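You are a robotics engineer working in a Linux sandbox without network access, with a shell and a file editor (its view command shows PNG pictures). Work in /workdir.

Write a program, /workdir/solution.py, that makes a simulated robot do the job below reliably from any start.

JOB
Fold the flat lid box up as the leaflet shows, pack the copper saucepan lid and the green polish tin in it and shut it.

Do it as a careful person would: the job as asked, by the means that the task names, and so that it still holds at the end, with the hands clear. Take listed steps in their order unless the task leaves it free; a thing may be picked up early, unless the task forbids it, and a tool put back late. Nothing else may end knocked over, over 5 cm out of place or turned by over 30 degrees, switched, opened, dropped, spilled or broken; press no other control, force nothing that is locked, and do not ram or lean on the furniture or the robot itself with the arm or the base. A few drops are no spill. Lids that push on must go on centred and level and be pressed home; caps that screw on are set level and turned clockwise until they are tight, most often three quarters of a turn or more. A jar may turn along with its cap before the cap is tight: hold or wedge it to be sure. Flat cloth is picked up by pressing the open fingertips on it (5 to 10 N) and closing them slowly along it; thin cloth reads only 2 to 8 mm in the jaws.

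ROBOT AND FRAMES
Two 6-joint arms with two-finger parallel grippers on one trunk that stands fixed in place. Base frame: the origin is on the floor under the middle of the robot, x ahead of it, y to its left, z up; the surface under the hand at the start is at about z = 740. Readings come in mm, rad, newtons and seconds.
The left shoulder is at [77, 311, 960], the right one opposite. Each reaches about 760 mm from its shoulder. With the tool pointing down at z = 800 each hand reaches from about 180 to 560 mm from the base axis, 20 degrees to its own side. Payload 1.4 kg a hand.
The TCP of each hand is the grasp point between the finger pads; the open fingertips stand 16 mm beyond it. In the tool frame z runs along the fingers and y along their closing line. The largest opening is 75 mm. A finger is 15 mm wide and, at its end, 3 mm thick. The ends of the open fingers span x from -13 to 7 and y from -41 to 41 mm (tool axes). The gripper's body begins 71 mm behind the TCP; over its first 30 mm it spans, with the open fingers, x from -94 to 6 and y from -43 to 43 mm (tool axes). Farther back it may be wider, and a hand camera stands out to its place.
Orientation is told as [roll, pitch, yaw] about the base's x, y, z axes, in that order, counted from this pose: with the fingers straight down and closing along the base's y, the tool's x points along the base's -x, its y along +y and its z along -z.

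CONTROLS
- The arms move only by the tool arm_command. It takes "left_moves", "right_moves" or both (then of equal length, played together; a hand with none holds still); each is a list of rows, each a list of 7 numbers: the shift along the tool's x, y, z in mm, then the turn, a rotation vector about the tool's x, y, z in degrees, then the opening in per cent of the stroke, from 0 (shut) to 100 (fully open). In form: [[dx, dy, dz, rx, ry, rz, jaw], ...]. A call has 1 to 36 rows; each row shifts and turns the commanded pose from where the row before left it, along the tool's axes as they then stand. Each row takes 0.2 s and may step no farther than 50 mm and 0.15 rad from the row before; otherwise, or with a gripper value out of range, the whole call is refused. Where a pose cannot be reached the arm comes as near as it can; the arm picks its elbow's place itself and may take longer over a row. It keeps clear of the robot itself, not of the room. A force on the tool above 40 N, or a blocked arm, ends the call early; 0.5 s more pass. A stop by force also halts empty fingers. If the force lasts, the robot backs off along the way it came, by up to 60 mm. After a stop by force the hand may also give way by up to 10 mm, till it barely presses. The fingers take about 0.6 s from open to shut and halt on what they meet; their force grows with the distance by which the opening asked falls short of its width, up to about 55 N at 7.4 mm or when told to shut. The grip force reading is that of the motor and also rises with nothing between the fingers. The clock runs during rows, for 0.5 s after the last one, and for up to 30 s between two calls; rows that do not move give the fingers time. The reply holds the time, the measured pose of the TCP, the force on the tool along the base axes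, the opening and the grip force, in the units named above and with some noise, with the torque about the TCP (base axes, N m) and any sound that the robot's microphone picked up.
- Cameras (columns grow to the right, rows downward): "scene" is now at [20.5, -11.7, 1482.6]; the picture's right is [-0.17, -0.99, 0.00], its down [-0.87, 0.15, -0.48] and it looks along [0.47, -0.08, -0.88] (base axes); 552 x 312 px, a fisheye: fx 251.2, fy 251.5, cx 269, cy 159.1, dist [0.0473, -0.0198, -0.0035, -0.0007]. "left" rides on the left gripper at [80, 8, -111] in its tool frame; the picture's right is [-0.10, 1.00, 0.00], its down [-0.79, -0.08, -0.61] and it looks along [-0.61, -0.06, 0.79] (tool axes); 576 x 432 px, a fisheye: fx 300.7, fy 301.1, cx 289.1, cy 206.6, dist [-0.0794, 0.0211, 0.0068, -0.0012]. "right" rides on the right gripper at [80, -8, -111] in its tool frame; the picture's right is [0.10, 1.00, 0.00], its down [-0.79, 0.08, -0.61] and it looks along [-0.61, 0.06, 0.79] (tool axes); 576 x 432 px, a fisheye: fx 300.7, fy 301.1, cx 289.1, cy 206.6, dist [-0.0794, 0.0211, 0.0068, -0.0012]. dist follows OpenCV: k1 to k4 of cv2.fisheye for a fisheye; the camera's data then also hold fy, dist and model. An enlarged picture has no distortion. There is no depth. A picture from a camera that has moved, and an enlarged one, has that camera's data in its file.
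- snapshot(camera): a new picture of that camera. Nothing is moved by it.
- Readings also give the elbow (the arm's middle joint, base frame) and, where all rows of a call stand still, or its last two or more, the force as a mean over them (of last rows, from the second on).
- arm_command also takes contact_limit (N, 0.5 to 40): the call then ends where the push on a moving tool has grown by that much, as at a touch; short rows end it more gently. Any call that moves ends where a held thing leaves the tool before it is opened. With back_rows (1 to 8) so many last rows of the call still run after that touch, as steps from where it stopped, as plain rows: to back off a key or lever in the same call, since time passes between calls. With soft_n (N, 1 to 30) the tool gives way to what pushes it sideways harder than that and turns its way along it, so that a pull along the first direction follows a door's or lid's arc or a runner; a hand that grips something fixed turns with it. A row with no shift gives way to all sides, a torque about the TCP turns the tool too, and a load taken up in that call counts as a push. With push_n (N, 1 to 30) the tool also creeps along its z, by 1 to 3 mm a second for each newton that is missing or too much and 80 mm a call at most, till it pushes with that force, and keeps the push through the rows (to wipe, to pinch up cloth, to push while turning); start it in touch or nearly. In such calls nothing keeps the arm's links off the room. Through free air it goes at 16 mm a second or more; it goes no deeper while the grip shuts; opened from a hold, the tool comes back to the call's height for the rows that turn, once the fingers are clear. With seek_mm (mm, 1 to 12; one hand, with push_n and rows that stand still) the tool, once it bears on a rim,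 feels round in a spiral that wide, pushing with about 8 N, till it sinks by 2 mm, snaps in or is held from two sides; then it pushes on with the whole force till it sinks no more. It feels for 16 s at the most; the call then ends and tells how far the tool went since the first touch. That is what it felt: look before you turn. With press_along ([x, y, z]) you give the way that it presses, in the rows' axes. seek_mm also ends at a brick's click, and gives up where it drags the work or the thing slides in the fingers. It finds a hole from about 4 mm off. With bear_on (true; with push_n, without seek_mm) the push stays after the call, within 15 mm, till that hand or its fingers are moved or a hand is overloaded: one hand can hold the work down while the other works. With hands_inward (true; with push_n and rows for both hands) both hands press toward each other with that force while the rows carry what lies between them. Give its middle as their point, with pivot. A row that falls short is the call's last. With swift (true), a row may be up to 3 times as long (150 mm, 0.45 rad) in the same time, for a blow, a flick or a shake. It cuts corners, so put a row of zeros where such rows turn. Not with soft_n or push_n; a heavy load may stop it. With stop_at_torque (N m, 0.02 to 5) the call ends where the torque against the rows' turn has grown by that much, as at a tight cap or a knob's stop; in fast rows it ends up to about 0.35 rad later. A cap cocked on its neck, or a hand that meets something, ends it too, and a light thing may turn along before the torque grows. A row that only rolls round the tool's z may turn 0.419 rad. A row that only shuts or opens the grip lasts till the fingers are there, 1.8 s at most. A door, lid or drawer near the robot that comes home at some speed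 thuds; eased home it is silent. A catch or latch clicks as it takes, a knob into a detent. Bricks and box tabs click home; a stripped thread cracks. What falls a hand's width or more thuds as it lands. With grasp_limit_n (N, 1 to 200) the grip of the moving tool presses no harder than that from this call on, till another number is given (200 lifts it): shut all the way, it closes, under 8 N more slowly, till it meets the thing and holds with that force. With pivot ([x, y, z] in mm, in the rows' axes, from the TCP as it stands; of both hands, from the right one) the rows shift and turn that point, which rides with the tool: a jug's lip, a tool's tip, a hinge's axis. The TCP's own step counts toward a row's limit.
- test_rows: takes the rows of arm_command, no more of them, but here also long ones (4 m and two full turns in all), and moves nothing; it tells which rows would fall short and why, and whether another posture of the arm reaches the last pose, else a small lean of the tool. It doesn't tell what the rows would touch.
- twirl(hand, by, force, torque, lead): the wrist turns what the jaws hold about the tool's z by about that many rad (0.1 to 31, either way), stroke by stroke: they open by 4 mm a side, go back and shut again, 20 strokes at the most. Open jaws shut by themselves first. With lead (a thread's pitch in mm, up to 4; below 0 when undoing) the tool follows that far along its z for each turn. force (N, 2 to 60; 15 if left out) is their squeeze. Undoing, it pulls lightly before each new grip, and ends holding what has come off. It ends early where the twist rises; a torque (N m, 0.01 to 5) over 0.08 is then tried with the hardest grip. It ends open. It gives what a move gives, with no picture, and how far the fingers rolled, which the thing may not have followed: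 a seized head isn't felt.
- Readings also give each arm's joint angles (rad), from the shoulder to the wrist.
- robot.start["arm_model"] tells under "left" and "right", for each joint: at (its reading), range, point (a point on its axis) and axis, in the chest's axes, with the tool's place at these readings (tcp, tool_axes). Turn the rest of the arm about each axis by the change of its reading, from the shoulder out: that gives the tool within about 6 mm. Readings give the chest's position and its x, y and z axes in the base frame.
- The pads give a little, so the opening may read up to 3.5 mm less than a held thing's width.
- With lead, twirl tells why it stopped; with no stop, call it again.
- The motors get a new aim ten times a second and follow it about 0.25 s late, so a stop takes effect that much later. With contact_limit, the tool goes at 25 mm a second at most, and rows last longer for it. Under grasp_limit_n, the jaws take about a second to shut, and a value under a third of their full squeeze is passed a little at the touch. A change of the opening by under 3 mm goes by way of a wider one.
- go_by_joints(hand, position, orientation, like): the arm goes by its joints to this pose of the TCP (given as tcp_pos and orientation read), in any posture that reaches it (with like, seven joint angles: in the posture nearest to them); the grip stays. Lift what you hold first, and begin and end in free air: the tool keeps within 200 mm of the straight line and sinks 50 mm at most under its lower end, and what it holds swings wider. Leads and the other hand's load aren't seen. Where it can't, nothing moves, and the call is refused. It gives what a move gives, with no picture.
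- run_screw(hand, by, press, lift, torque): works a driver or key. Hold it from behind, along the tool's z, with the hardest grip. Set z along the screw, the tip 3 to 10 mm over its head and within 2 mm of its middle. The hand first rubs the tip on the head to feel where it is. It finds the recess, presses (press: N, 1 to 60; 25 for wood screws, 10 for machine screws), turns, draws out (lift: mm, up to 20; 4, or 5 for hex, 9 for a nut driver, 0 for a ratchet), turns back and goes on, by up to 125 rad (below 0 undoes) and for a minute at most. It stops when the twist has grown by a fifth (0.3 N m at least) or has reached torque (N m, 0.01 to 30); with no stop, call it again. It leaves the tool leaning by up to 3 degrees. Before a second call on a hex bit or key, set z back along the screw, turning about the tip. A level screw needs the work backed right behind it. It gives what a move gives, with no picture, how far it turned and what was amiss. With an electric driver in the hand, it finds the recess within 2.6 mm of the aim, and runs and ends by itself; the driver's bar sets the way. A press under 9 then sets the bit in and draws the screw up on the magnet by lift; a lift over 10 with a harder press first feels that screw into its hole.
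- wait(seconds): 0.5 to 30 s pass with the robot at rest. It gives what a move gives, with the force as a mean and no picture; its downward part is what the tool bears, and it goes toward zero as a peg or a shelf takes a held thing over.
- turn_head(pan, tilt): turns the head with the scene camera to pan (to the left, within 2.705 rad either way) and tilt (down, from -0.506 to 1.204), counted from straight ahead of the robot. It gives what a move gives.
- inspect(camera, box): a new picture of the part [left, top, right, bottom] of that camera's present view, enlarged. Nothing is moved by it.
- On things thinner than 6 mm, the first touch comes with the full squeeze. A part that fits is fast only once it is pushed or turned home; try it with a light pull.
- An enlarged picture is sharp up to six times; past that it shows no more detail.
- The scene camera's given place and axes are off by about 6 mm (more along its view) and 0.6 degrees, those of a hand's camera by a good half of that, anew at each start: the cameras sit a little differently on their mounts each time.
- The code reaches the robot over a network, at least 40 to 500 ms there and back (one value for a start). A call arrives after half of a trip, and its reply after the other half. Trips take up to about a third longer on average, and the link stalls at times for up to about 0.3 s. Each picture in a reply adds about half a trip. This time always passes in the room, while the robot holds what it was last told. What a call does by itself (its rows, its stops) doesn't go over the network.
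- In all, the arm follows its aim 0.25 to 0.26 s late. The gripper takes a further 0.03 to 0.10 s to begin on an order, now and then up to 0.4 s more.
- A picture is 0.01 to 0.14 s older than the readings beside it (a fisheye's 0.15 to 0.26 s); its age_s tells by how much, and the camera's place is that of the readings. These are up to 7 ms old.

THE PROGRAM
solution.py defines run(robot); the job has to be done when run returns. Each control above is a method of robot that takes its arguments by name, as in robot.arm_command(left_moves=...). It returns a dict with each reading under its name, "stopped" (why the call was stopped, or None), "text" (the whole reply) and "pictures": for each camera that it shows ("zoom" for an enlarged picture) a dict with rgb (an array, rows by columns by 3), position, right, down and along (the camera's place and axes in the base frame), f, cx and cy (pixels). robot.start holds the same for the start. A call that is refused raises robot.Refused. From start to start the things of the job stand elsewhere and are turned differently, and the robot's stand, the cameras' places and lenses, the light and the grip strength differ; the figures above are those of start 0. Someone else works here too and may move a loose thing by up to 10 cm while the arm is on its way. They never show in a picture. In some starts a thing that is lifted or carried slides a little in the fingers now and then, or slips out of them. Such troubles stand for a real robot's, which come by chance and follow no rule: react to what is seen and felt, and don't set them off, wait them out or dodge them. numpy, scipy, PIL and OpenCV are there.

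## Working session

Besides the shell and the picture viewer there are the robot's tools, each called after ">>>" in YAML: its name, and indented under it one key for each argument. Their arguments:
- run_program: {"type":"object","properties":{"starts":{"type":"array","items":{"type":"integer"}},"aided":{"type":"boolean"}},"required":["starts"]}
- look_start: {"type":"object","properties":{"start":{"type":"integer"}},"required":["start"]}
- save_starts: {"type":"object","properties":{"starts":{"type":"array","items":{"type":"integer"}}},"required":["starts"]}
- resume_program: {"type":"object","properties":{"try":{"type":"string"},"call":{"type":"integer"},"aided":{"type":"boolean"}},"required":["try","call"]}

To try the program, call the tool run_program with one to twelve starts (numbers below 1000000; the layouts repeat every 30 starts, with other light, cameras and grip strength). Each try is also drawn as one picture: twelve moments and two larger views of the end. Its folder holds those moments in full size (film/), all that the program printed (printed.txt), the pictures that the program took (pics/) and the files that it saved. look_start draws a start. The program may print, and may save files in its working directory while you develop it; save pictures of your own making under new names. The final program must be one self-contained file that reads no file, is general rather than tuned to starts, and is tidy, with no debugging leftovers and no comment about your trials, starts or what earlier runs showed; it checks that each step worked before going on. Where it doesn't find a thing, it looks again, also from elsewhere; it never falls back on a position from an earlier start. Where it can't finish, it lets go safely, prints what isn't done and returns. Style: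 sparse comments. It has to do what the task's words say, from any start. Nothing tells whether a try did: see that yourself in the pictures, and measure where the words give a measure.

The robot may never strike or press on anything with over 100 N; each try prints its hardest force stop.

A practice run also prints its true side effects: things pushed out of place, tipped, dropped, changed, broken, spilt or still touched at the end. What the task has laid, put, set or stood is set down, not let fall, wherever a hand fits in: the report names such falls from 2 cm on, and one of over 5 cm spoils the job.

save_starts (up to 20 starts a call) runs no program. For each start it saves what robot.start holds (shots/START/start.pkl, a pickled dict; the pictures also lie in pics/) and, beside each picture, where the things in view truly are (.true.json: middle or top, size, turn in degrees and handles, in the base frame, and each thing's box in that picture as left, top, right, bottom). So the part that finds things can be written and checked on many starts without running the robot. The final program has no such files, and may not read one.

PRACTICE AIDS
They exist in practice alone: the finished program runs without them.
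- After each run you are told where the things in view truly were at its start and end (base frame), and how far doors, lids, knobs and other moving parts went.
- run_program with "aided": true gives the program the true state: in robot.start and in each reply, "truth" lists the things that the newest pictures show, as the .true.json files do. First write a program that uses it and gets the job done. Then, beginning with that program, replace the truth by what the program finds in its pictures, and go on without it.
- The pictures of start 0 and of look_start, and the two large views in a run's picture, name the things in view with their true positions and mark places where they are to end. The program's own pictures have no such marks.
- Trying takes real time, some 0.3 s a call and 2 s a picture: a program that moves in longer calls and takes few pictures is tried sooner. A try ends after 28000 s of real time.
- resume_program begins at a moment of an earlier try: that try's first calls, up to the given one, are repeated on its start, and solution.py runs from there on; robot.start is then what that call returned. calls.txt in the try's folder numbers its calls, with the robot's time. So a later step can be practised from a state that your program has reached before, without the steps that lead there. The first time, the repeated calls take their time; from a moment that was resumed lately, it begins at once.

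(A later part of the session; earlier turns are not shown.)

```bash
cd /workdir && cat src/job.py
```

```text
class Unfinished(Exception):
    """The job cannot be taken any further."""


Step = collections.namedtuple('Step', 'name tries action aims')
SIDES = {1: '+', -1: '-'}


def both(panel, angle):
    return {panel + tag: angle for tag in SIDES.values()}


WALL = {'front': 90, 'top': 90, 'inner': 90, **both('side', 90), **both('front ear', 90)}


class Job:
    def __init__(self, robot):
        self.robot = robot
        self.arms = Arms(robot)
        self.eyes = Eyes(robot, self.arms)
        self.angles = dict.fromkeys(PANELS, 0.0)
        self.place = self.room = self.load = None
        self.pressed = False
        self.tries = collections.Counter()

    def park(self):
        self.arms.travel(**{h: (vec(250, -530 * SIGN[h], 950), tool(-30 * SIGN[h]), 100) for h in HANDS})
        self.arms.catch_up()

    def back_off(self):
        """Put back a held item, let go of the box and draw both hands back along their fingers."""
        if self.load:
            item, tip, axes = self.load
            with contextlib.suppress(Missed):
                Hands(self).grips(item.hand, item.width - 12, item.width + 8)
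                here, turned = self.arms.tip(item.hand)
                top = max(here[2], tip[2] + self.clearance(item))
                self.arms.play(speed=100, **{item.hand: [(vec(*here[:2], top), turned, 0)]})
                self.arms.travel(**{item.hand: (vec(*tip[:2], top), axes, 0)})
                self.set_down(item, tip, axes)
            self.load = None
        for away, up in ((0, 0), (45, 0), (15, 50)):
            ways = {}
            for h in HANDS:
                tip, axes = self.arms.tip(h)
                if abs(tip[1]) < 480 or tip[2] < TABLE + 150:
                    ways[h] = [(tip - away * axes[:, 2] + up * Z, axes, min(100, self.arms.now[h + '_opening'] / 0.75 + 55 * (away == 0)))]
            if ways:
                with contextlib.suppress(Stopped):
                    self.arms.play(speed=80, settle=2, grasp_limit_n=200, **ways)

    def clear_away(self):
        for _ in range(3):
            self.back_off()
            with contextlib.suppress(Stopped):
                return self.park()
        raise Unfinished('the hands cannot get clear')

    def survey(self):
        """Find the flat blank, and with it how the head camera truly sits."""
        self.park()
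        for pan, tilt in ((0.1, 1.1), (-0.25, 1.1), (0.45, 1.1), (0.1, 0.9)):
            self.robot.turn_head(pan=pan, tilt=tilt)
            score, place = find_box(self.eyes.look('scene'), vec(420, 0, 0), {}, np.arange(-180, 180, 3))
            x, support = fit_flat(self.eyes.zoom(flat_outline(*place)[0]), place, vec(5, 5, 8, 0.5, 0.5, 0.5, 50, 50, 20), (20, 12, 6, 3, 3))
            say('blank', round(score, 2), place + x[6:], support, x[:6])
            if score > 0.5 and support > 100:
                self.eyes.mount['scene'], self.place = x[:6], place + x[6:]
                self.room = Room(self.eyes.correct('scene', self.eyes.picture))
                return
        raise Unfinished('the flat box is nowhere to be seen')

    def calibrate(self, hand):
        s, views = SIGN[hand], []
        middle = vec(np.clip(self.place[0], 350, 420), np.clip(self.place[1], -40, 20) + (90 if hand == 'left' else 0), TABLE)
        for x, y, z, yaw, lean, toward in ((-20, -70, 90, -45, 10, -130), (0, -40, 100, 0, 40, -90), (30, 0, 100, 35, 25, -140),
                                           (0, -50, 100, 90, 25, -150), (-30, -70, 90, 80, 5, -90), (-20, -30, 110, 10, 5, -130)):
            point = middle + vec(x, s * y, z), tool(s * yaw, lean, s * toward), 100
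            self.arms.travel(**{hand: point})
            views.append(self.eyes.sight_blank(hand, self.place))
        self.park()
        self.look_again({}, 3)
        views = [v for v in views if v]
        if len(views) < 3:
            raise Missed(f'the {hand} camera does not make out the blank')
        self.eyes.calibrate(hand, views)
        say(hand, len(views), np.degrees(self.arms.error[hand][:6]), self.arms.error[hand][6:], self.eyes.mount[hand])

    def observe(self, aims, thorough=True):
        """Fit the box's place and angles anew; where it is not as expected, search the table and doubt every crease."""
        place, angles, fits = self.place, self.angles, []
        loose = {name: a for name, a in angles.items() if abs(a) > 3 and not (name in WALL and self.wall_stands())} | aims
        if 'lid' in loose:
            loose = {'back': angles['back'], 'flap': angles['flap']} | loose
        for attempt in range(4):
            if attempt:
                place = find_box(self.eyes.look('scene'), self.place, angles | (aims if attempt % 2 else {}), np.arange(-60, 61, 3))[1]
            if attempt == 2:
                loose = {name: a for name, a in angles.items() if name != 'base'} | aims
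            view = Sighting(self.eyes.zoom(np.vstack([corners(place, angles), corners(place, angles | aims)]), 14), self.room)
            x = view.fit(np.r_[place, list(angles.values())], loose, thorough or attempt)
            fits.append((view.misfit(x) + 600 * (np.linalg.norm(x[:2] - place[:2]) > 30), x))
            if fits[-1][0] < 500:
                break
        misfit, x = min(fits, key=lambda fit: fit[0])
        say('  seen', compare(self, x), [round(f[0]) for f in fits])
        if misfit > 3000:
            raise Missed('the box cannot be made out')
        self.place, self.angles = x[:3], dict(zip(PANELS, x[3:]))
        if self.wall_stands():
            self.angles |= WALL

    def look_again(self, aims, allowed):
        before = self.place
        self.observe(aims, bool(aims))
        if np.linalg.norm((self.place - before) * vec(1, 1, 2.5)) > allowed:
            raise Missed('the box has moved')

    def find(self, item):
        for lookout in (None, (330, 330), (400, 520), (330, 100), (520, 300)):
            if lookout:
                self.arms.travel(**{item.hand: (vec(lookout[0], -SIGN[item.hand] * lookout[1], 1010), tool(0, 15, 180), 100)})
            for camera in ('scene', item.hand):
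                found = spot(self.eyes.look(camera), item, self.room.grey)
                if found is not None:
                    return found
        raise Missed(f'the {item.name} is nowhere to be seen')

    def in_box_frame(self, xy, place):
        return (xy - place[:2]) @ turn(Z, place[2])[:2, :2]

    def pick(self, item, xy):
        """Grip an item from as upright as the reach allows; tells the way point of the grip."""
        hand, arms = item.hand, self.arms
        for _ in range(4):
            tip = vec(*xy, TABLE + item.grip)
            axes = upright(hand, tip, 70)
            arms.travel(**{hand: (tip - 70 * axes[:, 2], axes, 100)})
            seen = spot(self.eyes.look(hand), item, self.room.grey)
            say(item.name, xy, seen, self.robot.truth.get(('green ' if item is TIN else 'copper ') + item.name, {}).get('centre'))
            if seen is None:
                raise Missed(f'the {item.name} is not under the hand')
            moved, xy = np.linalg.norm(seen - xy), seen
            if moved < 20:
                break
        tip = vec(*xy, TABLE + item.grip) + (3 * axes[:, 0] + 8 * axes[:, 2]) * vec(1, 1, 0)
        arms.play(speed=120, **{hand: [(tip - 22 * axes[:, 2], axes, 100)]})
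        tip += np.clip(arms.aim(hand)[0] - arms.tip(hand)[0], -6, 6)
        arms.play(speed=50, settle=3, **{hand: [(tip, axes, 100), (tip, axes, 100), (tip, axes, 0)]})
        Hands(self).grips(hand, item.width - 8, item.width + 5)
        self.load = item, tip, axes
        return tip, axes

    def set_down(self, item, tip, axes):
        free = (item.width + 20) / 0.75
        self.arms.play(speed=100, **{item.hand: [(tip + lift * Z, axes, 0) for lift in (10, 4, 0)]})
        self.load = None
        self.arms.play(speed=100, **{item.hand: [(tip, axes, free), (tip, axes, free), (tip - 70 * axes[:, 2], axes, free)]})

    def set_aside(self, item, xy, goal):
        tip, axes = self.pick(item, xy)
        self.arms.play(speed=100, **{item.hand: [(tip + 10 * Z, axes, 0)]})
        self.set_down(item, vec(*goal, tip[2]), axes)

    def spare(self, item, xy, places):
        """How far an item at `xy` keeps from where the box and the hands need room."""
        return np.min([(abs(self.in_box_frame(xy, p) - vec(0, 52)) - vec(170, 312)).max(-1) for p in places], 0) - item.radius

    def free_spot(self, item, xy, places):
        spots = self.room.spots(item)
        return spots[np.argmax(np.minimum(self.spare(item, spots, places), 60) - 0.1 * np.linalg.norm(spots - xy, axis=1))]

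    def make_room(self, places):
        for item in (PAN_LID, TIN):
            xy = self.find(item)
            goal = self.free_spot(item, xy, places)
            if self.spare(item, xy, places) < min(0, self.spare(item, goal, places) - 20):
                self.set_aside(item, xy, goal)
                self.park()

    def handles(self):
        """The ways in which the box can be moved as it now is."""
        if self.wall_stands():
            return [shift_by_wall] * int(self.opening() < 110)
        raised = [s for s in SIDES if s not in self.under('side', 55)]
        return [functools.partial(shift_by_side, hand=h, s=s, yaw=yaw) for yaw in (90, -90) for s in raised for h in HANDS]

    def plan(self, script):
        """Where the box should stand for these way points, and the move that takes it there."""
        outline = corners(vec(0, 0, 0), self.angles)
        score, _, place = self.room.best(self.place[None], np.zeros(1), script, outline)
        move = None
        for handle in self.handles():
            steps = Rehearsal(functools.partial(handle, place=None)).script
            if self.room.reachable(self.place[None], steps)[0] < 0 or min(self.room.ease(self.place, step) for step in steps) < -3:
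                continue
            costs = 6 + np.linalg.norm((PLACES - self.place) * vec(0.02, 0.02, 0.08), axis=1)
            found = self.room.best(PLACES, costs, script + steps, outline, score)
            if found:
                score, _, place = found
                move = functools.partial(handle, place=place)
        say('plan', self.place, '->', place, round(score), move and [v for k, v in move.keywords.items() if k != 'place'])
        return score, place, move

    def stage(self, operation):
        script = Rehearsal(operation).script
        for _ in range(3):
            _, place, move = self.plan(script)
            if self.angles['lid'] < 25:
                self.make_room(np.linspace(self.place, place, 4)[1:])
            if move is None:
                return
            move(Hands(self))
            self.park()
            self.observe({})

    def carry_out(self, operation, **how):
        operation = functools.partial(operation, **how)
        self.stage(operation)
        operation(Hands(self))

    def under(self, panel, degrees):
        return {s: self.angles[panel + tag] for s, tag in SIDES.items() if self.angles[panel + tag] < degrees}

    def wall_stands(self):
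        return self.angles['front'] > 78

    def opening(self):
        """How far the lid has come round from lying flat behind the box; at 180 degrees it is shut."""
        return self.angles['back'] + self.angles['lid']

    def fold_a_side(self, sides):
        """Choose the side, the hand and its posture: the more upright for prising and the more rolled for the stroke, the better."""
        choices = [dict(s=s, hand=h, flat=angle < 15, roll=roll, lean=lean, yaw=yaw)
                   for roll, lean, yaw in ((12, 4, 90), (12, 0, -90), (12, 24, 90), (3, 24, 90)) for s, angle in sides.items() for h in HANDS[::-1]]
        scores = []
        for how in choices:
            scores.append(self.plan(Rehearsal(functools.partial(fold_side, **how)).script)[0])
            if scores[-1] > 6:
                break
        say(choices[np.argmax(scores)])
        self.carry_out(fold_side, **choices[np.argmax(scores)])

    def build_front(self):
        front, curl = self.angles['front'], self.angles['top'] + self.angles['inner']
        self.pressed = self.arms.clicked = False
        if front < 18:
            self.carry_out(raise_front, curl=curl)
        else:
            self.carry_out(roll_front, curled=curl > 35)

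    def lock_tabs(self):
        self.carry_out(lock_front, again=self.pressed)
        self.pressed = True

    def packed(self, item):
        """Whether an item lies in the box; the saucepan lid has to leave room for the tin."""
        xy = spot(self.eyes.zoom(corners(self.place, self.angles), 14), item, self.room.grey)
        if xy is None:
            return False
        u, v = self.in_box_frame(xy, self.place)
        say('packed?', item.name, round(u), round(v))
        return abs(u) < 104 - item.radius and abs(v - 2) < 84 - item.radius and (item is TIN or u > -5)

    def clearance(self, item):
        return max(72, corners(self.place, self.angles)[:, 2].max() - TABLE + 18) if item is PAN_LID else 72

    def put_in(self, item):
        over = self.clearance(item)
        operation = functools.partial(pack, item=item, over=over)
        self.stage(operation)
        xy = self.find(item)
        if np.linalg.norm(xy - arm_base(item.hand)[:2]) > 455:
            self.set_aside(item, xy, self.free_spot(item, xy, [self.place]))
            xy = self.find(item)
        tip, axes = self.pick(item, xy)
        top = tip + (over + 3) * Z
        self.arms.play(speed=150, **{item.hand: [(tip + 60 * Z, axes, 0), (top, upright(item.hand, top), 0)]})
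        Hands(self).grips(item.hand, item.width - 8, item.width + 5)
        operation(Hands(self))
        self.load = None

    def tray_step(self):
        def do(operation, **how):
            return functools.partial(self.carry_out, operation, **how)
        if not self.wall_stands():
            if sides := self.under('side', 48 if self.tries['front ears in'] else 62):
                return Step('sides up', 12, functools.partial(self.fold_a_side, sides), both('side', 77))
            for t, ear in ((-1, 'front ear'), (1, 'back ear')):
                if (sides := self.under(ear, 62)) and self.angles['front'] < 15:
                    return Step(ear + 's in', 5, do(fold_ears, t=t, sides=list(sides)), both(ear, 76))
            return Step('front wall up and rolled over', 12, self.build_front, WALL)
        if not (self.pressed and self.arms.clicked):
            return Step('tabs into their slots', 8, self.lock_tabs, WALL)
        if (ears := self.under('back ear', 85 if self.tries['back ears square'] < 3 else 80)) and self.opening() < 25:
            return Step('back ears square', 6, do(crease_back_ears, angles=ears), both('back ear', 90))

    def lid_step(self):
        def do(operation, **how):
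            return functools.partial(self.carry_out, operation, back=a['back'], lid=a['lid'], **how)
        a, tries, shut = self.angles, self.tries, {'back': 88, 'lid': 92, 'flap': 88}
        if self.opening() > 174:
            return None
        if self.opening() > 140:
            return Step('lid shut', 6, functools.partial(self.carry_out, close_ajar_lid, gape=180 - self.opening()), shut)
        if self.opening() < (45 if a['wing+'] > 30 else 59 if tries['back wall and lid up'] < 2 else 52) and a['flap'] < 30:
            return Step('back wall and lid up', 6, do(raise_lid), {'back': 16, 'lid': 45})
        for s, name in ((1, 'far wing in'), (-1, 'near wing in')):
            if (angle := a['wing' + SIDES[s]]) < (83 if tries[name] < 3 and a['flap'] < 30 else 76):
                return Step(name, 6, do(fold_wing, s=s, angle=angle), {'wing' + SIDES[s]: 89})
        if a['flap'] < (72 if tries['flap in'] < 3 and not tries[f'{PAN_LID.name} packed'] else 66):
            return Step('flap in', 6, do(fold_flap, angle=a['flap']), {'back': 7, 'lid': 47, 'flap': 78})
        for item in (PAN_LID, TIN):
            if not tries['lid shut'] and not self.packed(item):
                return Step(f'{item.name} packed', 6, functools.partial(self.put_in, item), {})
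        return Step('lid shut', 6, do(close_lid), shut)

    def next_step(self):
        """The first step that the last look at the box does not show done, or None."""
        if self.room is None:
            return Step('blank found', 3, self.survey, {})
        for hand in HANDS:
            if not self.arms.error[hand].any():
                return Step(f'{hand} hand calibrated', 4, functools.partial(self.calibrate, hand), {})
        return self.tray_step() or self.lid_step()

    def attempt(self, step):
        try:
            step.action()
            self.park()
        except Missed as why:
            say('MISSED', step.name, why)
            self.clear_away()
        for _ in range(3 * (self.room is not None)):
            with contextlib.suppress(Missed):
                return self.observe(step.aims)
        if self.room is not None:
            raise Unfinished(f'the box cannot be made out after "{step.name}"')

    def work(self):
        while step := self.next_step():
            if self.tries[step.name] >= step.tries:
                raise Unfinished(f'"{step.name}" did not succeed')
            say('>>', step.name, self.tries[step.name])
            self.tries[step.name] += 1
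            self.attempt(step)
            mark(self, '_'.join(step.name.split()[:3]) + str(self.tries[step.name] - 1))
```

```bash
cd /workdir && cat src/ops.py
```

```text
class Hands:
    """Plays way points that are given in the frame of the box."""

    def __init__(self, job):
        self.job, self.arms = job, job.arms
        self.droop = dict.fromkeys(HANDS, 0.0)

    def point(self, hand, point):
        return in_room(self.job.place, hand, point[0] + self.droop[hand] * Z, *point[1:])

    def note_droop(self, hands):
        for h in hands:
            self.droop[h] += 0.7 * (np.clip(self.arms.aim(h)[0][2] - self.arms.tip(h)[0][2], -4, 12) - self.droop[h])

    def reach(self, **points):
        self.arms.travel(**{h: self.point(h, p) for h, p in points.items()})
        self.note_droop(points)

    def hover(self, hand, point):
        self.go(settle=1, **{hand: [point]})
        self.note_droop([hand])

    def look(self, **aims):
        self.job.look_again(aims, 40 if aims else 15)

    def go(self, **ways):
        self.arms.play(**{k: [self.point(k, p) for p in way] if k in HANDS else way for k, way in ways.items()})

    def trim(self, hand, point, times=1, settle=0):
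        """Make up for what the soft arm has given way."""
        for _ in range(times):
            miss = in_room(self.job.place, hand, *point[:3])[0] - self.arms.tip(hand)[0]
            self.arms.play(speed=50, settle=settle, **{hand: [self.arms.shifted(hand, np.clip(miss, (-10, -10, -4), 10))]})

    def press(self, hand, newtons):
        return self.arms.press(hand, newtons)

    def grips(self, hand, least, most):
        opening = self.arms.now[hand + '_opening']
        if not least <= opening <= most:
            raise Missed(f'the {hand} hand holds {opening} mm')
        return opening

    def bears(self, hand):
        return self.arms.now[hand + '_ft_force'][2]

    def clicked(self):
        return self.arms.clicked

    def move_to(self, place):
        self.job.place = place


class Rehearsal:
    """Stands in for Hands and only notes where they would go."""

    def __init__(self, operation):
        self.script = [{}]
        operation(self)
        del self.script[0]

    def reach(self, **points):
        self.script.append({**self.script[-1], **points})

    def look(self, **aims):
        pass

    def go(self, **ways):
        ways = {h: ways[h] for h in HANDS if h in ways}
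        for i in range(max(map(len, ways.values()))):
            self.reach(**{h: way[min(i, len(way) - 1)] for h, way in ways.items()})

    def trim(self, hand, point, times=1, settle=0):
        self.reach(**{hand: point})

    hover = trim

    def press(self, hand, newtons):
        return 0

    def grips(self, hand, least, most):
        return (least + most) / 2

    def bears(self, hand):
        return 0

    def clicked(self):
        return True

    def move_to(self, place):
        pass


def pin(m, hand, u, v, axes, newtons=15):
    m.go(**{hand: [pin_point(u, v, axes, w) for w in (90, 17, 8, 3, 0)] + [pin_point(u, v, axes, 0, newtons * k) for k in (0.25, 0.5, 0.75)]})
    m.press(hand, newtons)


def unpin(m, hand, u, v, axes):
    m.go(**{hand: [pin_point(u, v, axes, w) for w in (3, 100)]})


def prise(m, s, hand, axes):
    """Pinch a flat side's edge against a fingertip that presses the base down, and roll it up off the table, twice."""
    point, rolls = functools.partial(pinch_point, (157 * s, -45 * SIGN[hand]), s * X, axes), [18, 14]
    for _ in range(4):
        m.reach(**{hand: point(-3, lift=80)})
        m.look()
        m.hover(hand, point(-3, lift=12))
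        m.go(**{hand: [point(-3, lift=w) for w in (5, 5, 1)] + [point(-3, press=n) for n in (5, 10, 15)]})
        sunk = m.press(hand, 18)
        m.go(settle=3, grasp_limit_n=13, **{hand: [point(-3, 70, -sunk, 15, 45)]})
        width = m.grips(hand, 40, 75)
        for roll in (1, 7, rolls[-1]):
            m.go(speed=20, **{hand: [point(roll, width, -sunk, 15, 45)]})
            sunk += m.press(hand, 18)
        m.go(settle=5, **{hand: [point(roll, width, -sunk, 15, 45)]})
        if m.grips(hand, 40, 75) > 48:
            rolls.pop()
        m.go(**{hand: [point(roll, width, -sunk, 12), point(0, lift=2), point(-3, lift=5)]})
        m.go(grasp_limit_n=200, **{hand: [point(-3, lift=80)]})
        if not rolls:
            break


def fold_side(m, s, hand, flat, roll, lean, yaw):
    g, other = SIGN[hand], OTHER[hand]
    point = functools.partial(stroke_point, s, -42 * g, tool(yaw * g, 25 if yaw > 0 else 12, -90 * g), roll)
    holder = -10 * s, 22 * g, tool(-90 * g, 42, 90 * g)
    if flat:
        prise(m, s, hand, tool(yaw * g, lean, -90 * g))
    m.reach(**{hand: point(0, radius=64, lift=80)})
    m.look()
    m.reach(**{other: pin_point(*holder, 90)})
    pin(m, other, *holder, 17)
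    m.hover(hand, point(0, radius=64, lift=12))
    m.go(**{hand: [point(0, radius=64, lift=w) for w in (5, 1)] + [point(0), point(0, push=6)]})
    m.go(**{hand: [point(a, push=6.5, bend=a / 10) for a in (4, 8, 14, 20, 28, 35)]
            + [point(50, 60, 54, push=3, bend=3.5), point(70, 40, 50, bend=4), point(90, 22, 46, bend=4.5)]})
    m.go(**{hand: [point(a, 22, 43, 1.5, bend=a / 22) for a in (105, 120, 135)]})
    m.trim(hand, point(140, 22, 42, 1.5), 2, 8)
    m.go(**{hand: [point(90, 22, 48), point(65, 22, 62), point(65, 22, 62, 45)]})
    unpin(m, other, *holder)


def fold_ears(m, t, sides):
    hand = 'left' if t > 0 else 'right'
    holder = 0, -50 * t, tool(90 * t, 30, -90 * t)
    m.reach(**{hand: ear_point(sides[0], t, -28, 50, 70)})
    m.look()
    m.reach(**{OTHER[hand]: pin_point(*holder, 90)})
    pin(m, OTHER[hand], *holder)
    for s in sides:
        point = functools.partial(ear_point, s, t)
        m.go(speed=120, **{hand: [point(-28, 50, 70), point(-28, 50)] + [point(a, bend=a / 70) for a in (0, 25, 50, 75, 100, 115, 125)]})
        m.trim(hand, point(135), 2, 7)
        m.go(**{hand: [point(100), point(60), point(60, lift=70)]})
    unpin(m, OTHER[hand], *holder)


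def take_side(m, hand, s, angle=74, yaw=90):
    grip = functools.partial(side_grip, hand, s, yaw, angle=angle)
    m.reach(**{hand: grip(50, 70)})
    m.look()
    m.go(settle=2, **{hand: [grip(50), grip(50), grip(0)]})
    m.grips(hand, 1, 5)
    return grip


def let_go(m, hand, grip):
    m.go(**{hand: [grip(0), grip(50), grip(50), grip(50, 70)]})


def raise_front(m, curl):
    """Lift the blank by a side, slide a finger under its front end and wipe the front wall up."""
    grip, under = take_side(m, 'left', -1), 104 if curl < 20 else 47
    m.reach(right=wall_point(0, 132, 50, 60))
    m.go(speed=100, left=[grip(0, 42)], right=[wall_point(0, 132, 50, 20)])
    m.hover('right', wall_point(0, 132, 50, 9))
    m.grips('left', 1, 5)
    m.go(speed=60, right=[wall_point(0, 130, 50, 5), wall_point(0, under, 50, 5, 1)])
    m.go(speed=40, left=[grip(0, 3), grip(0, 0, 6), grip(0, 0, 12)])
    m.go(speed=80, right=[wall_point(a, min(r, under), lean, 0, 0, b) for a, r, lean, b in ((10, 102, 50, 0.5), (20, 100, 50, 1), (30, 92, 50, 1.5), (40, 70, 48, 2.5), (48, 50, 44, 3.5))])
    m.go(speed=80, right=[wall_point(a, 47, lean, 0, 0, b) for a, lean, b in ((60, 38, 4), (75, 30, 4.5), (90, 25, 5))])
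    m.trim('right', wall_point(90, 47, 25), 2, 5)
    m.go(right=[wall_point(65, 55, 25), wall_point(45, 70, 35), wall_point(50, 135, 35)])
    let_go(m, 'left', grip)


def roll_front(m, curled):
    """Push the front wall upright and its inner part on over the ears, and pinch the two together."""
    grip = take_side(m, 'left', -1)
    m.go(left=[grip(0, 0, 6), grip(0, 0, 13)])
    m.reach(right=wall_pinch(30, 80, 50, away=160))
    m.hover('right', wall_pinch(30, 11, 50, away=137))
    m.go(speed=80, right=[wall_pinch(opening, w, 50, push, away) for opening, w, push, away in (
        (40, 10, 0, 118), (65, 10, 0, 123), (75, 20, 0.5, 112), (75, 32, 1, 81), (75, 35, 2, 49))])
    grip = functools.partial(grip, angle=90)
    m.go(speed=80, left=[grip(0, 0, 13)])
    curl = [wall_pinch(*how) for how in ((54, 46, 50, 5), (50, 44, 41, 5), (46, 42, 32, 4), (42, 41, 20, 2), (42, 35, 3, 0))]
    if curled:
        m.go(speed=60, right=[wall_pinch(75, 36, 50, 3, 25), wall_pinch(75, 44, 50, 5)])
    m.go(speed=50, grasp_limit_n=18, right=curl[:4])
    for _ in range(3):
        # Easing off lets an ear that the wall has dragged inward spring back.
        m.go(speed=60, right=curl[3:0:-1])
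        m.go(speed=50, right=curl[2:])
        if m.bears('right') < 14:
            break
    m.go(speed=70, settle=2, right=[wall_pinch(opening, w, 0, push) for opening, w, push in ((38, 30, -2), (34, 24, -1), (30, 19, 0), (26, 15, 0), (21, 13, 0))])
    m.grips('right', 14, 39)
    # Rocking the hand frees tabs that jam on the base.
    for roll in (0, 8, -6, 8, -8):
        m.go(speed=30, settle=4, grasp_limit_n=200, right=[(vec(20, -81, 15), tool(0, roll, 90), 0, -3 * Z)])
        if m.grips('right', 6, 39) < 12:
            break
    m.go(right=[(vec(20, -83, 16), tool(0), 0, -5 * Z)])
    let_go(m, 'left', grip)
    seat_tabs(m, 20, 17)


def seat_tabs(m, u, w):
    """Pinch the double wall, so that its tabs stand over their slots, and roll the hand to drag them in."""
    m.go(grasp_limit_n=32, settle=4, right=[(vec(u, -83, w), tool(0), 0)])
    m.grips('right', 7, 12)
    m.go(speed=30, settle=6, right=[(vec(u, -83, w), tool(0), 0, -8 * Z)]
         + [(vec(u, -83 - 0.3 * r, w - r / 6), tool(0, r, 90), 0, -15 * Z) for r in range(0, 28, 3)])
    m.go(grasp_limit_n=200, right=[(vec(u, -86, 20), tool(0, 20, 90), 45), (vec(u, -75, 28), tool(0), 75), (vec(u, -75, 100), tool(0), 75)])


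def lock_front(m, again):
    """Press on the wall's top till the tabs click, then on its inner edge to send them right home."""
    def point(w, press=0, lean=10):
        return vec(0, -81, w), tool(90, lean, -90), 0, -press * Z
    if again:
        m.reach(right=wall_grip(50, 70))
        m.look()
        m.go(right=[wall_grip(50, -2)])
        seat_tabs(m, 0, 22)
    m.reach(right=point(100))
    m.look()
    m.hover('right', point(70))
    m.go(speed=30, settle=4, right=[point(61), point(58, 2), point(58, 6), point(57, 12), point(57, 17), point(57, 21)])
    if m.clicked():
        m.go(speed=30, settle=4, right=[point(57, 21, lean) for lean in (6, 2, -2, -6)])
        m.go(right=[point(57, 8, -6), point(60, 0, -6)])
    m.go(right=[point(64), point(100)])


def take_wall(m, press=12):
    m.reach(right=wall_grip(50, 70))
    m.look()
    m.go(settle=2, right=[wall_grip(50), wall_grip(50), wall_grip()])
    m.grips('right', 6, 12)
    if press:
        m.go(right=[wall_grip(press=press / 2), wall_grip(press=press)])


def crease_back_ears(m, angles):
    """Bend the back ears so far that they stay out of the back wall's way."""
    take_wall(m)
    for s, angle in angles.items():
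        point, first = functools.partial(ear_point, s, 1), min(angle - 28, 45)
        m.reach(left=point(first, lift=70))
        m.go(speed=120, left=[point(first)] + [point(a, bend=a / 70) for a in (25, 50, 75, 100, 120, 140, 155) if a > first + 10])
        m.trim('left', point(165), 2, 7)
        m.go(left=[point(135), point(100), point(70), point(70, lift=70)])
    let_go(m, 'right', wall_grip)


def raise_lid(m, back, lid):
    """Take the flap, tipping the box if it lies low, and crease the back wall and then the lid."""
    low = on_lid(back, lid, 185)[2] < 75
    take_wall(m, 0)
    if low:
        tilt = 17 - 0.72 * back - 0.55 * lid
        m.reach(left=flap_grip(20, 0, 12, 75, 75))
        m.go(settle=3, right=[wall_grip(0, 4), wall_grip(0, 4, tilt=tilt)])
        back, lid = 17, 7
    else:
        m.reach(left=flap_grip(back, lid, 0, 75, 60))
    m.go(speed=100, left=[flap_grip(back, lid, 0, 75)])
    m.go(right=[wall_grip(0, 4 * low), wall_grip(), wall_grip(press=12)])
    m.go(settle=2, left=[flap_grip(back, lid, 0)])
    m.grips('left', 1, 5)
    m.go(settle=15, left=[flap_grip(*how) for how in ((36, 20, 0), (46, 28, 0), (56, 34, -5), (66, 38, -14))])
    m.go(settle=15, left=[flap_grip(*how) for how in ((52, 52, -16), (38, 68, -18), (23, 90, -22))])
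    m.go(left=[flap_grip(*how) for how in ((24, 70, -12), (24, 58, -5), (24, 48, 0))])
    m.go(left=[flap_grip(24, 48, 0, 75), flap_grip(24, 48, 0, 75, 40), flap_grip(18, 30, 0, 75, 60)])
    let_go(m, 'right', wall_grip)


def fold_wing(m, s, back, lid, angle):
    point = functools.partial(wing_grip, back, lid, s)
    take_wall(m)
    m.reach(left=behind(point(angle, 75, 100)))
    m.go(left=[point(angle, 75, 100), point(angle, 75)])
    m.go(settle=2, left=[point(angle)])
    m.grips('left', 1, 5)
    m.go(settle=18, left=[point(a) for a in range(20, 161, 20) if a > angle])
    m.go(left=[point(a) for a in (140, 120, 100, 88)] + [point(88, 20), point(88, 20), point(88, 20, 100), behind(point(88, 20, 110))])
    let_go(m, 'right', wall_grip)


def fold_flap(m, back, lid, angle):
    point = functools.partial(flap_grip, slant=37, u=10)
    start, end = vec(back, lid, angle), vec(0, 35, 137)
    take_wall(m)
    m.reach(left=behind(point(back, lid, 0, 75, 80)))
    m.go(left=[point(back, lid, 0, 75, 80), point(*start, 75, 50), point(*start, 75)])
    m.go(settle=2, left=[point(*start)])
    m.grips('left', 1, 5)
    m.go(settle=15, left=[point(*(start + (end - start) * k)) for k in (0.2, 0.4, 0.6, 0.8, 1)])
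    m.go(left=[point(4, 42, 105), point(7, 50, 77), point(7, 50, 77, 30), point(7, 50, 77, 30, 55), point(10, 60, 20, 30, 90)])
    let_go(m, 'right', wall_grip)


def close_lid(m, back, lid):
    """Push the lid over until its wings are between the sides and hold it ajar."""
    m.reach(left=lid_push(back, lid, 12, 0, 0, 130, 110), right=front_stop(30, 60))
    m.look()
    m.go(right=[front_stop(30)], left=[lid_push(back, lid, 12, 0, 0, 50, 15)])
    m.go(speed=90, right=[front_stop(2)], left=[lid_push(back, lid, 12, 0, 0, 30), lid_push(back, lid, 12, 0)])
    m.go(speed=70, left=[lid_push(max(back, 30), 50, 12, 10, 2), lid_push(max(back, 55), 52, 12, 25, 3.5)], right=[front_stop(push=n) for n in (1.5, 3)])
    m.go(speed=50, left=[lid_push(78, 53, 16, 42, 4.5), lid_push(88, 56, 28, 55, 5)], right=[front_stop(push=4)])
    m.go(speed=50, left=[lid_push(88, 60, 45, 70, 4), lid_push(88, 64, 52, 75, 3)], right=[front_stop(push=2)], settle=5)
    m.go(right=[front_stop(40), front_stop(70, 70), flap_hold(23, 35, 29, above=40)])
    m.look(back=85, lid=69)
    m.go(speed=80, right=[flap_hold(23, 35, 29)])
    m.go(speed=120, left=[lid_push(90, 62, 25, 75, 0, 7, 14), back_stop(12, 45)])
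    tuck_flap(m)


def close_ajar_lid(m, gape):
    m.reach(left=back_stop(20, 80), right=flap_hold(gape, 35, 29, above=40) if gape > 12 else flap_hold(gape, 35, 8, above=40))
    m.look()
    if gape > 12:
        m.go(speed=80, right=[flap_hold(gape, 35, 29), flap_hold(23, 35, 29)], left=[back_stop(12, 45)])
        tuck_flap(m)
    else:
        m.go(speed=120, left=[back_stop(12, 45), back_stop(12), back_stop(6)])
        press_lid_home(m)


def tuck_flap(m):
    """With one finger on the lid, push the flap in behind the front wall with the other."""
    m.go(speed=120, left=[back_stop(12), back_stop(4)])
    m.go(speed=50, right=[flap_hold(23, 58, 29), flap_hold(23, 70, 29, push=2)], left=[back_stop(4), back_stop(4, push=1)])
    m.go(speed=50, right=[flap_hold(23, 80, 29, push=4)], left=[back_stop(4, push=3)], settle=2)
    m.go(speed=40, right=[flap_hold(17, 80, 29, push=4)])
    m.go(speed=40, right=[flap_hold(12, 80, 25, push=4)])
    m.go(speed=40, right=[flap_hold(12, 70, 21), flap_hold(11, 50, 18)], left=[back_stop(4)])
    press_lid_home(m)


def press_lid_home(m):
    m.go(speed=40, right=[flap_hold(8, 35, 8), flap_hold(2, 30, -5)], left=[back_stop(6)])
    m.go(speed=40, right=[flap_hold(0, 30, -8, press=7)], settle=15)
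    m.go(speed=60, right=[flap_hold(0, 30, -8, 10), flap_hold(0, 30, -8, 80)], left=[back_stop(10), back_stop(20, 80)])


def shift_by_side(m, hand, s, yaw, place):
    grip = take_side(m, hand, s, 88, yaw)
    m.go(**{hand: [grip(0, 2)]})
    m.move_to(place)
    m.go(speed=80, settle=1, **{hand: [grip(0, 2)]})
    let_go(m, hand, grip)


def shift_by_wall(m, place):
    take_wall(m, 0)
    m.go(right=[wall_grip(0, 3)])
    m.move_to(place)
    m.go(speed=80, settle=1, right=[wall_grip(0, 3)])
    let_go(m, 'right', wall_grip)


def pack(m, item, over):
    """Bring a held item in over the walls, at first as high as `over`, and set it down on the base."""
    def point(lift, opening=0, out=0):
        return vec(item.seat[0], item.seat[1] - SIGN[item.hand] * out, item.grip + 3 + lift), tool(item.yaw), opening
    m.reach(**{item.hand: point(over, out=item.approach)})
    m.go(speed=150, **{item.hand: [point(over, out=item.approach / 2), point(68)]})
    m.grips(item.hand, item.width - 8, item.width + 5)
    m.trim(item.hand, point(68))
    m.go(speed=80, settle=1, **{item.hand: [point(w) for w in (14, 8, 4, 1, 0)]})
    m.go(settle=1, **{item.hand: [point(0, item.width + 14)]})
    m.go(speed=120, **{item.hand: [point(85, item.width + 14), point(over, item.width + 14, item.approach / 2)]})
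```

```bash
cd /workdir && cat src/kin.py src/mot.py src/ways.py
```

```text
import collections
import contextlib
import functools
import math
import re

import cv2
import numpy as np
from scipy.optimize import least_squares
from scipy.spatial.transform import Rotation as Rot

TABLE = 740.0
HANDS = ('left', 'right')
DOWN = np.diag([-1.0, 1.0, -1.0])
TIP = np.array([0.0, 0.0, 16.0])
STIFFNESS = np.array([200e3, 300e3, 250e3, 20e3, 13e3, 12e3])
LIMITS = np.array([[-2.58, 3.02], [-1.536, 2.059], [0.035, 3.054], [-1.536, 1.536], [0.035, 3.107], [-2.059, 2.059]])


def vec(*a):
    return np.array(a, float)


def unit(v):
    v = np.asarray(v, float)
    return v / np.linalg.norm(v)


def turn(axis, degrees):
    return cv2.Rodrigues(unit(axis) * math.radians(degrees))[0]


def spin(v):
    return cv2.Rodrigues(np.asarray(v, float))[0]


def rotvec(R):
    return Rot.from_matrix(R).as_rotvec()


X, Y, Z = np.eye(3)


def wrap(a):
    return (a + math.pi) % (2 * math.pi) - math.pi


def arm_base(hand):
    return vec(60, 300 if hand == 'left' else -300, 960)


def inverse(hand, p, R):
    """Joint angles (right-arm signs) for one or many TCP poses, and the spare reach in mm."""
    x, y, z = R.T
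    w = (p - arm_base(hand)).T - 166.5 * z - 44.0 * x
    q1 = np.arctan2(w[1], w[0])
    c, s = np.cos(q1), np.sin(q1)
    pitch = np.arctan2(c * z[0] + s * z[1], z[2]) % (2 * math.pi)
    q5 = np.arctan2(np.hypot(c * z[0] + s * z[1], z[2]), c * z[1] - s * z[0])
    r, h = np.hypot(w[0], w[1]) - 20 - 73.8 * np.sin(pitch), w[2] - 73.8 * np.cos(pitch)
    d = np.hypot(r, h)
    bend = np.arccos(np.clip((d * d - 264 ** 2 - 252.2 ** 2) / (2 * 264 * 252.2), -1, 1))
    q2 = np.arctan2(r, h) - np.arctan2(252.2 * np.sin(bend), 264 + 252.2 * np.cos(bend))
    q3 = bend + 0.2402
    on_x, on_y = (np.cos(pitch) * (c * a[0] + s * a[1]) - np.sin(pitch) * a[2] for a in (x, y))
    return np.array([q1, q2, q3, wrap(pitch - q2 - q3), q5, np.arctan2(-on_y, on_x)]).T, 516.2 - d


def leeway(hand, tip, axes):
    """How far (about mm) a pose is from the ends of the arm's reach and of its joints."""
    q, spare = inverse(hand, tip - axes @ TIP, axes)
    return np.minimum(spare, 120 * np.minimum(q - LIMITS[:, 0], LIMITS[:, 1] - q).min(-1))


def forward(hand, q):
    """TCP pose, joint points and joint axes."""
    out, side = vec(math.cos(q[0]), math.sin(q[0]), 0), vec(-math.sin(q[0]), math.cos(q[0]), 0)

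    def ray(a):
        return math.sin(a) * out + math.cos(a) * Z
    pitch = q[1] + q[2] + q[3]
    pts = [arm_base(hand)]
    for step in (20 * out, 264 * ray(q[1]), 252.2 * ray(q[1] + q[2] - 0.2402), 73.8 * ray(pitch), 0 * Z):
        pts.append(pts[-1] + step)
    axis5 = ray(pitch + math.pi / 2)
    z = math.sin(q[4]) * ray(pitch) + math.cos(q[4]) * side
    x = math.cos(q[5]) * axis5 + math.sin(q[5]) * np.cross(z, axis5)
    R = np.column_stack([x, np.cross(z, x), z])
    return pts[-1] + 166.5 * z + 44.0 * x, R, np.array(pts), np.array([Z, side, side, side, axis5, z])


def within_reach(hand, p, R):
    """The nearest TCP pose that the joints allow; the fingertip's place counts for more than the tool's axes."""
    low, high = LIMITS[:, 0] + vec(0.02, 0.02, 0.35, 0.02, 0.02, 0.02), LIMITS[:, 1] - 0.02

    def miss(q):
        p1, R1, _, _ = forward(hand, q)
        return np.r_[p1 + R1 @ TIP - p - R @ TIP, 40 * rotvec(R1 @ R.T)]

    return forward(hand, least_squares(miss, np.clip(inverse(hand, p, R)[0], low, high), bounds=(low, high)).x)[:2]


def pose_of(reply, hand):
    R = Rot.from_euler('xyz', reply[hand + '_orientation']).as_matrix() @ DOWN
    return np.array(reply[hand + '_tcp_pos'], float), R


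def true_pose(hand, p, R, error):
    """Where a TCP read at (p, R) is, given six joint offsets and a shift, and the sag of the wrist."""
    q = inverse(hand, p, R)[0]
    p0, R0, pts, axes = forward(hand, q)
    weight = pts[4] + 63 * R0[:, 2]
    sag = [k * np.cross(weight - pts[j], -Z) @ axes[j] for j, k in enumerate((0, 0, 0, 1.1e-4, 1.4e-4, 0))]
    p1, R1, _, _ = forward(hand, q + error[:6] + sag)
    return p + p1 - p0 + error[6:9], R1 @ R0.T @ R


def pushing(hand, point, force, offset=0):
    """The way point to command so that the soft arm stands at `point` while it exerts `force` at `offset` from its tip."""
    tip, R, jaw = point
    q = inverse(hand, tip - R @ TIP, R)[0]
    p0, R0, pts, axes = forward(hand, q)
    p1, R1, _, _ = forward(hand, q + (np.cross(tip + offset - pts, force) * axes).sum(1) / STIFFNESS)
    return tip + p1 + R1 @ TIP - p0 - R0 @ TIP, R1 @ R0.T @ R, jaw


@functools.cache
def hand_balls(hand, jaw):
    """Spheres (x, y, z, radius) round the gripper and its camera, in tool axes."""
    balls = []
    for s in (-1, 1):
        for z in (13, 6, -3, -14, -27, -42, -57):
            r = 1.5 + 0.14 * (16 - z)
            back = -7 - 0.55 * (16 - z) - 0.0055 * (16 - z) ** 2
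            balls += [(x, s * (0.375 * jaw + r), z, r) for x in np.linspace(back + r, 7 - r, 5)]
    balls += [(x, y, -76, 13) for x in (-83, -57, -31, -5) for y in (-32, -11, 11, 32)]
    balls += [(-50, s * (y - 0.375 * jaw), -89, 8) for s in (-1, 1) for y in (60, 78)]
    balls += [(-44, 0, z, 31) for z in (-105, -130, -166)] + [(-82, 0, -100, 16)]
    balls += [(x, 0, -120, 7) for x in (-5, 10, 25, 40, 55, 70)]
    balls += [(88, 8 if hand == 'left' else -8, -121, 20)]
    return np.array(balls, float)


def arm_balls(hand, tip, R, jaw):
    p = tip - R @ TIP
    _, _, pts, axes = forward(hand, inverse(hand, p, R)[0])
    own = hand_balls(hand, round(jaw)).copy()
    own[:, :3] = own[:, :3] @ R.T + p
    rest = [(*(pts[4] - 66 * axes[4]), 38), (*(0.4 * pts[4] + 0.6 * pts[3] - 15 * axes[4]), 45), (*pts[3], 45)]
    crank = pts[3] + 0.97 * spin(0.2402 * axes[2]) @ (pts[2] - pts[3])
    rest += [(*pts[2], 48)] + [(*(crank + t * (pts[3] - crank)), 42) for t in np.linspace(0, 0.85, 6)]
    rest += [(*(pts[1] + t * (pts[2] - pts[1])), 42) for t in np.linspace(0, 0.85, 7)]
    return np.vstack([own, rest])


def gap(a, b):
    return (np.linalg.norm(a[:, None, :3] - b[None, :, :3], axis=2) - a[:, None, 3] - b[None, :, 3]).min()


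BALL_GROUPS = [slice(a, b) for a, b in ((0, 35), (35, 70), (70, 90), (90, 94), (94, 100), (100, 101), (101, 104), (103, 111), (111, 118))]


def tool(yaw, lean=0.0, toward=0.0):
    """Tool axes: fingers down, the body side at `yaw`, the hand leaning `lean` degrees to the bearing `toward`."""
    return turn(turn(Z, toward) @ Y, lean) @ turn(Z, yaw) @ DOWN


def upright(hand, tip, approach=0):
    """The most upright tool axes with which a hand gets to this point."""
    bearing = math.degrees(math.atan2(*(tip - arm_base(hand))[1::-1]))
    leans = [tool(bearing, lean, bearing + 180) for lean in (0, 10, 20, 30, 38, 44, 49)]
    return next((R for R in leans if min(leeway(hand, tip - d * R[:, 2], R) for d in (0, approach)) > 10), leans[-1])


class Missed(Exception):
    """A step did not go as it should."""


class Stopped(Missed):
    """A move ended early."""


class Arms:
    """Turns way points (fingertip, tool axes, jaw) into rows and keeps track of the commanded poses."""

    def __init__(self, robot):
        self.robot = robot
        self.clicked = False
        self.error = {h: np.zeros(9) for h in HANDS}
        self.now = robot.wait(seconds=0.5)
        self.sent = {h: pose_of(self.now, h) for h in HANDS}
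        self.jaw = {h: min(100.0, self.now[h + '_opening'] / 0.75) for h in HANDS}

    def to_tip(self, hand, p, R):
        p, R = true_pose(hand, p, R, self.error[hand])
        return p + R @ TIP, R

    def to_reading(self, hand, tip, axes):
        p, R = tip - axes @ TIP, axes
        for _ in range(3):
            got, S = true_pose(hand, p, R, self.error[hand])
            p, R = p + tip - axes @ TIP - got, axes @ S.T @ R
        return p, Rot.from_matrix(R).as_matrix()

    def tip(self, hand):
        return self.to_tip(hand, *pose_of(self.now, hand))

    def aim(self, hand):
        return (*self.to_tip(hand, *self.sent[hand]), self.jaw[hand])

    def shifted(self, hand, by, jaw=None):
        p, R, j = self.aim(hand)
        return p + by, R, j if jaw is None else jaw

    def possible(self, hand, tip, axes, jaw):
        p, R = self.to_reading(hand, tip, axes)
        if not -25 < leeway(hand, p + R @ TIP, R) < 1:
            return tip, axes, jaw
        return (*self.to_tip(hand, *within_reach(hand, p, R)), jaw)

    def steps(self, ways, speed):
        track = {h: [self.aim(h)] for h in ways}
        for i in range(max(map(len, ways.values()))):
            legs, n = {}, 1
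            for h, way in ways.items():
                p0, R0, j0 = track[h][-1]
                p, R, j = way[min(i, len(way) - 1)]
                legs[h] = p0, R0, j0, p - p0, rotvec(R0.T @ R), j - j0
                n = max(n, np.linalg.norm(p - p0) / (0.2 * speed), np.linalg.norm(legs[h][4]) / 0.135, abs(j - j0) / 35)
            n = math.ceil(n - 1e-3)
            for h, (p0, R0, j0, dp, dr, dj) in legs.items():
                track[h] += [(p0 + dp * k / n, R0 @ spin(dr * k / n), j0 + dj * k / n) for k in range(1, n + 1)]
        return {h: t[1:] for h, t in track.items()}

    def play(self, speed=200.0, settle=0, **options):
        """`left` and `right` are lists of way points, played point for point."""
        ways = {h: [self.possible(h, *point) for point in options.pop(h)] for h in HANDS if h in options}
        track = {h: t + t[-1:] * settle for h, t in self.steps(ways, speed).items()}
        for _ in range(20):
            before = {h: self.aim(h) for h in HANDS}
            rows = {h + '_moves': [self.row(h, *point) for point in t[:36]] for h, t in track.items()}
            try:
                self.now = self.robot.arm_command(**rows, **options)
            except self.robot.Refused as why:
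                for h in HANDS:
                    self.row(h, *before[h])
                raise Stopped(str(why))
            self.clicked |= 'click' in self.now['text']
            trouble = self.now['stopped'] or next((s for s in self.now['text'].split('\n') if 'out of reach' in s), None)
            if trouble:
                self.sent = {h: pose_of(self.now, h) for h in HANDS}
                # Card that springs off a finger counts as a lost load: go on from that row.
                row = re.search(r'row (\d+).*left the tool', trouble)
                if not row:
                    raise Stopped(trouble)
                track = self.steps({h: track[h][int(row[1]) - 1:] if h in track else [before[h]] for h in HANDS}, speed)
            else:
                track = {h: t[36:] for h, t in track.items() if t[36:]}
            if not track:
                return
        raise Stopped('the move keeps stopping')

    def travel(self, **points):
        """Go through free air with the joints turning evenly, never under the straight line."""
        ways = {}
        for h, (tip, axes, jaw) in points.items():
            tip0, axes0, jaw0 = self.aim(h)
            q0, q1 = (inverse(h, p - R @ TIP, R)[0] for p, R in ((tip0, axes0), (tip, axes)))
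            ways[h] = []
            for k in np.linspace(0, 1, 2 + int(abs(q1 - q0).max() / 0.35))[1:-1]:
                p, R, _, _ = forward(h, q0 + k * (q1 - q0))
                p = p + R @ TIP
                ways[h].append((vec(*p[:2], max(p[2], tip0[2] + k * (tip[2] - tip0[2]))), R, jaw0 + k * (jaw - jaw0)))
            ways[h].append((tip, axes, jaw))
        self.play(speed=240, **ways)

    def catch_up(self):
        """In free air, take the read pose for the commanded one where stops have set them apart."""
        for h in HANDS:
            p, R = pose_of(self.now, h)
            if np.linalg.norm(p - self.sent[h][0]) > 8 or np.linalg.norm(rotvec(R.T @ self.sent[h][1])) > 0.06:
                say('catch up', h, p - self.sent[h][0], np.degrees(rotvec(R.T @ self.sent[h][1])))
                self.sent[h] = p, R

    def row(self, hand, tip, axes, jaw):
        p0, R0 = self.sent[hand]
        p, R = self.sent[hand] = self.to_reading(hand, tip, axes)
        self.jaw[hand] = min(100.0, max(0.0, jaw))
        return [float(x) for x in (*R0.T @ (p - p0), *np.degrees(rotvec(R0.T @ R)), self.jaw[hand])]

    def press(self, hand, newtons):
        """Lower or ease a hand in small steps until it bears about that force; tells how far it was lowered."""
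        sunk = 0
        for _ in range(5):
            lack = newtons - self.now[hand + '_ft_force'][2]
            if -4.5 < lack < 0.5 or sunk > 11:
                break
            step = np.clip(0.6 + lack / 3, -3, 3.5)
            self.play(**{hand: [self.shifted(hand, -Z * step)]})
            sunk += step
        return sunk


SIGN = {'left': -1, 'right': 1}
OTHER = {'left': 'right', 'right': 'left'}


def sin(degrees):
    return math.sin(math.radians(degrees))


def cos(degrees):
    return math.cos(math.radians(degrees))


def frame(x, z):
    return np.column_stack([x, np.cross(z, x), z])


# Way points in the frame of the box: (tip, axes, opening in mm[, force[, its offset from the tip]]).
def in_room(place, hand, tip, axes, opening, force=None, offset=0 * Z):
    R = turn(Z, place[2])
    point = vec(*place[:2], TABLE) + R @ tip, R @ axes, opening / 0.75
    return point if force is None else pushing(hand, point, R @ force, R @ offset)


def drawn_back(point, by):
    return point[0] - by * point[1][:, 2], *point[1:3]


def behind(point):
    return point[0] + vec(0, 100, -10), *point[1:]


def pin_point(u, v, axes, lift=0, press=0):
    return vec(u, v, 3 + lift), axes, 0, -press * Z


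def corner_drop(axes):
    """How far the lowest corner of a leaning fingertip lies under the tip's middle."""
    return max(-7 * axes[2, 0], 13 * axes[2, 0])


def pinch_point(edge, out, axes, roll, width=75, lift=0, press=0, opening=75):
    S = turn(np.cross(out, Z), roll)
    inner = vec(*edge, 2.5 + corner_drop(axes) + lift + 3 * sin(roll)) - min(68.5, width) * out
    return inner + S @ out * width / 2, S @ axes, opening, -press * Z - 2 * (roll > 0) * out, -S @ out * width / 2


def stroke_point(s, v, axes, roll, angle, opening=75, radius=55.5, lift=0, push=0, bend=0):
    S, along, across = turn(Y, s * np.interp(angle, (30, 70), (roll, 3))), vec(s * cos(angle), 0, sin(angle)), vec(-s * sin(angle), 0, cos(angle))
    half = S @ X * s * opening / 2
    return vec(s * 101.5, v, corner_drop(axes) + lift) + radius * along - half, S @ axes, opening, bend * across - push * along, half


def ear_point(s, t, angle, radius=44, lift=0, bend=0):
    """The outer, open finger low on an ear."""
    along, across = vec(-s * sin(angle), t * cos(angle), 0), vec(-s * cos(angle), -t * sin(angle), 0)
    axes = turn(Y, s * np.interp(angle, (60, 130), (6, -7))) @ tool(-90 * t, 40, 90 * t)
    half = -37.5 * s * axes[:, 1] * -t
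    return vec(s * 103.5, t * 83.3, np.interp(angle, (40, 100), (20, 26)) + lift) + radius * along - (1.4 + 5.5 * sin(max(angle, 0))) * across - half, axes, 75, bend * across, half


def wall_point(angle, radius, lean, lift=0, push=0, bend=0):
    """The lower, open finger under the front wall."""
    axes = tool(0, lean, -90)
    half = -37.5 * axes[:, 1]
    return vec(15, -86.6 - radius * cos(angle), 2.5 + lift + radius * sin(angle)) - half, axes, 75, vec(0, push + bend * sin(angle), bend * cos(angle)), half


def wall_pinch(opening, w, lean=0, push=0, away=0):
    """The outer finger behind the front wall, the inner one over the inner wall."""
    axes = tool(0, lean, -90)
    return vec(20, -87 - away, w) + opening / 2 * axes[:, 1], axes, opening, vec(0, push, 0 if away else -3)


def side_grip(hand, s, yaw, opening=0, lift=0, press=0, angle=90):
    g = SIGN[hand]
    axes = turn(Y, s * (90 - angle)) @ tool(yaw * g, 32 * (yaw > 0), -90 * g)
    return vec(s * (101.5 + 23 * cos(angle) + opening / 8), -30 * g, 24 + lift), axes, opening, -press * Z


def wall_grip(opening=0, lift=0, press=0, tilt=0):
    S = turn(X, tilt)
    return vec(0, -88, lift) + S @ vec(0, 4.8, 24), S @ tool(0), opening, -press * Z


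def ray(degrees):
    return vec(0, cos(degrees), sin(degrees))


def on_lid(back, lid, along, inward=0):
    return vec(0, 86.6, 1.5) + 55 * ray(back) + along * ray(back + lid) + inward * ray(back + lid + 90)


def flap_grip(back, lid, flap, opening=0, out=0, slant=20, u=30):
    d, S = ray(back + lid + flap), turn(ray(back + lid + flap + 90), slant)
    return on_lid(back, lid, 163.1) + 22 * d + u * X + out * S @ d, S @ frame(-X, -d), opening


def wing_grip(back, lid, s, angle, opening=0, out=0):
    a = ray(back + lid)
    S = turn(a, -s * angle)
    axes = S @ turn(ray(back + lid + 90), -3 * s) @ frame(-s * X, -a)
    return on_lid(back, lid, 126) + s * 97.2 * X + S @ X * s * 33 - out * axes[:, 2], axes, opening


def lid_push(back, lid, along, opening, push=0, away=0, lift=0):
    """The upper finger on the lid's outside; the lower one ends behind the back wall."""
    axes, n = tool(0, np.interp(back + lid, (60, 120, 160), (53, 56, 44)), 90), ray(back + lid + 90)
    axes = turn(Z, 15 - opening / 5) @ axes
    half = -opening / 2 * axes[:, 1]
    return on_lid(back, lid, along, -3) + vec(0, away, lift) - half, axes, opening, push * n, half


def front_stop(away=0, lift=0, push=0):
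    return vec(0, -90 - away, 40 + lift), tool(0, 50, -90), 0, push * Y


def back_stop(away=0, lift=0, push=0):
    axes = tool(0, 10, 90)
    half = -37.5 * axes[:, 1]
    return vec(0, 92 + away, 36 + lift) - half, axes, 75, -push * Y, half + 20 * Z


def flap_hold(gape, inset, roll=26, above=0, push=0, press=0):
    """One finger on top of the lid, the other on the flap."""
    axes = tool(0, roll - gape, -90)
    half = -37.5 * axes[:, 1]
    return on_lid(90, 90 - gape, 163.1 - inset, -1.4 - above) + half, axes, 75, push * Y - press * Z, -half if press else half
```

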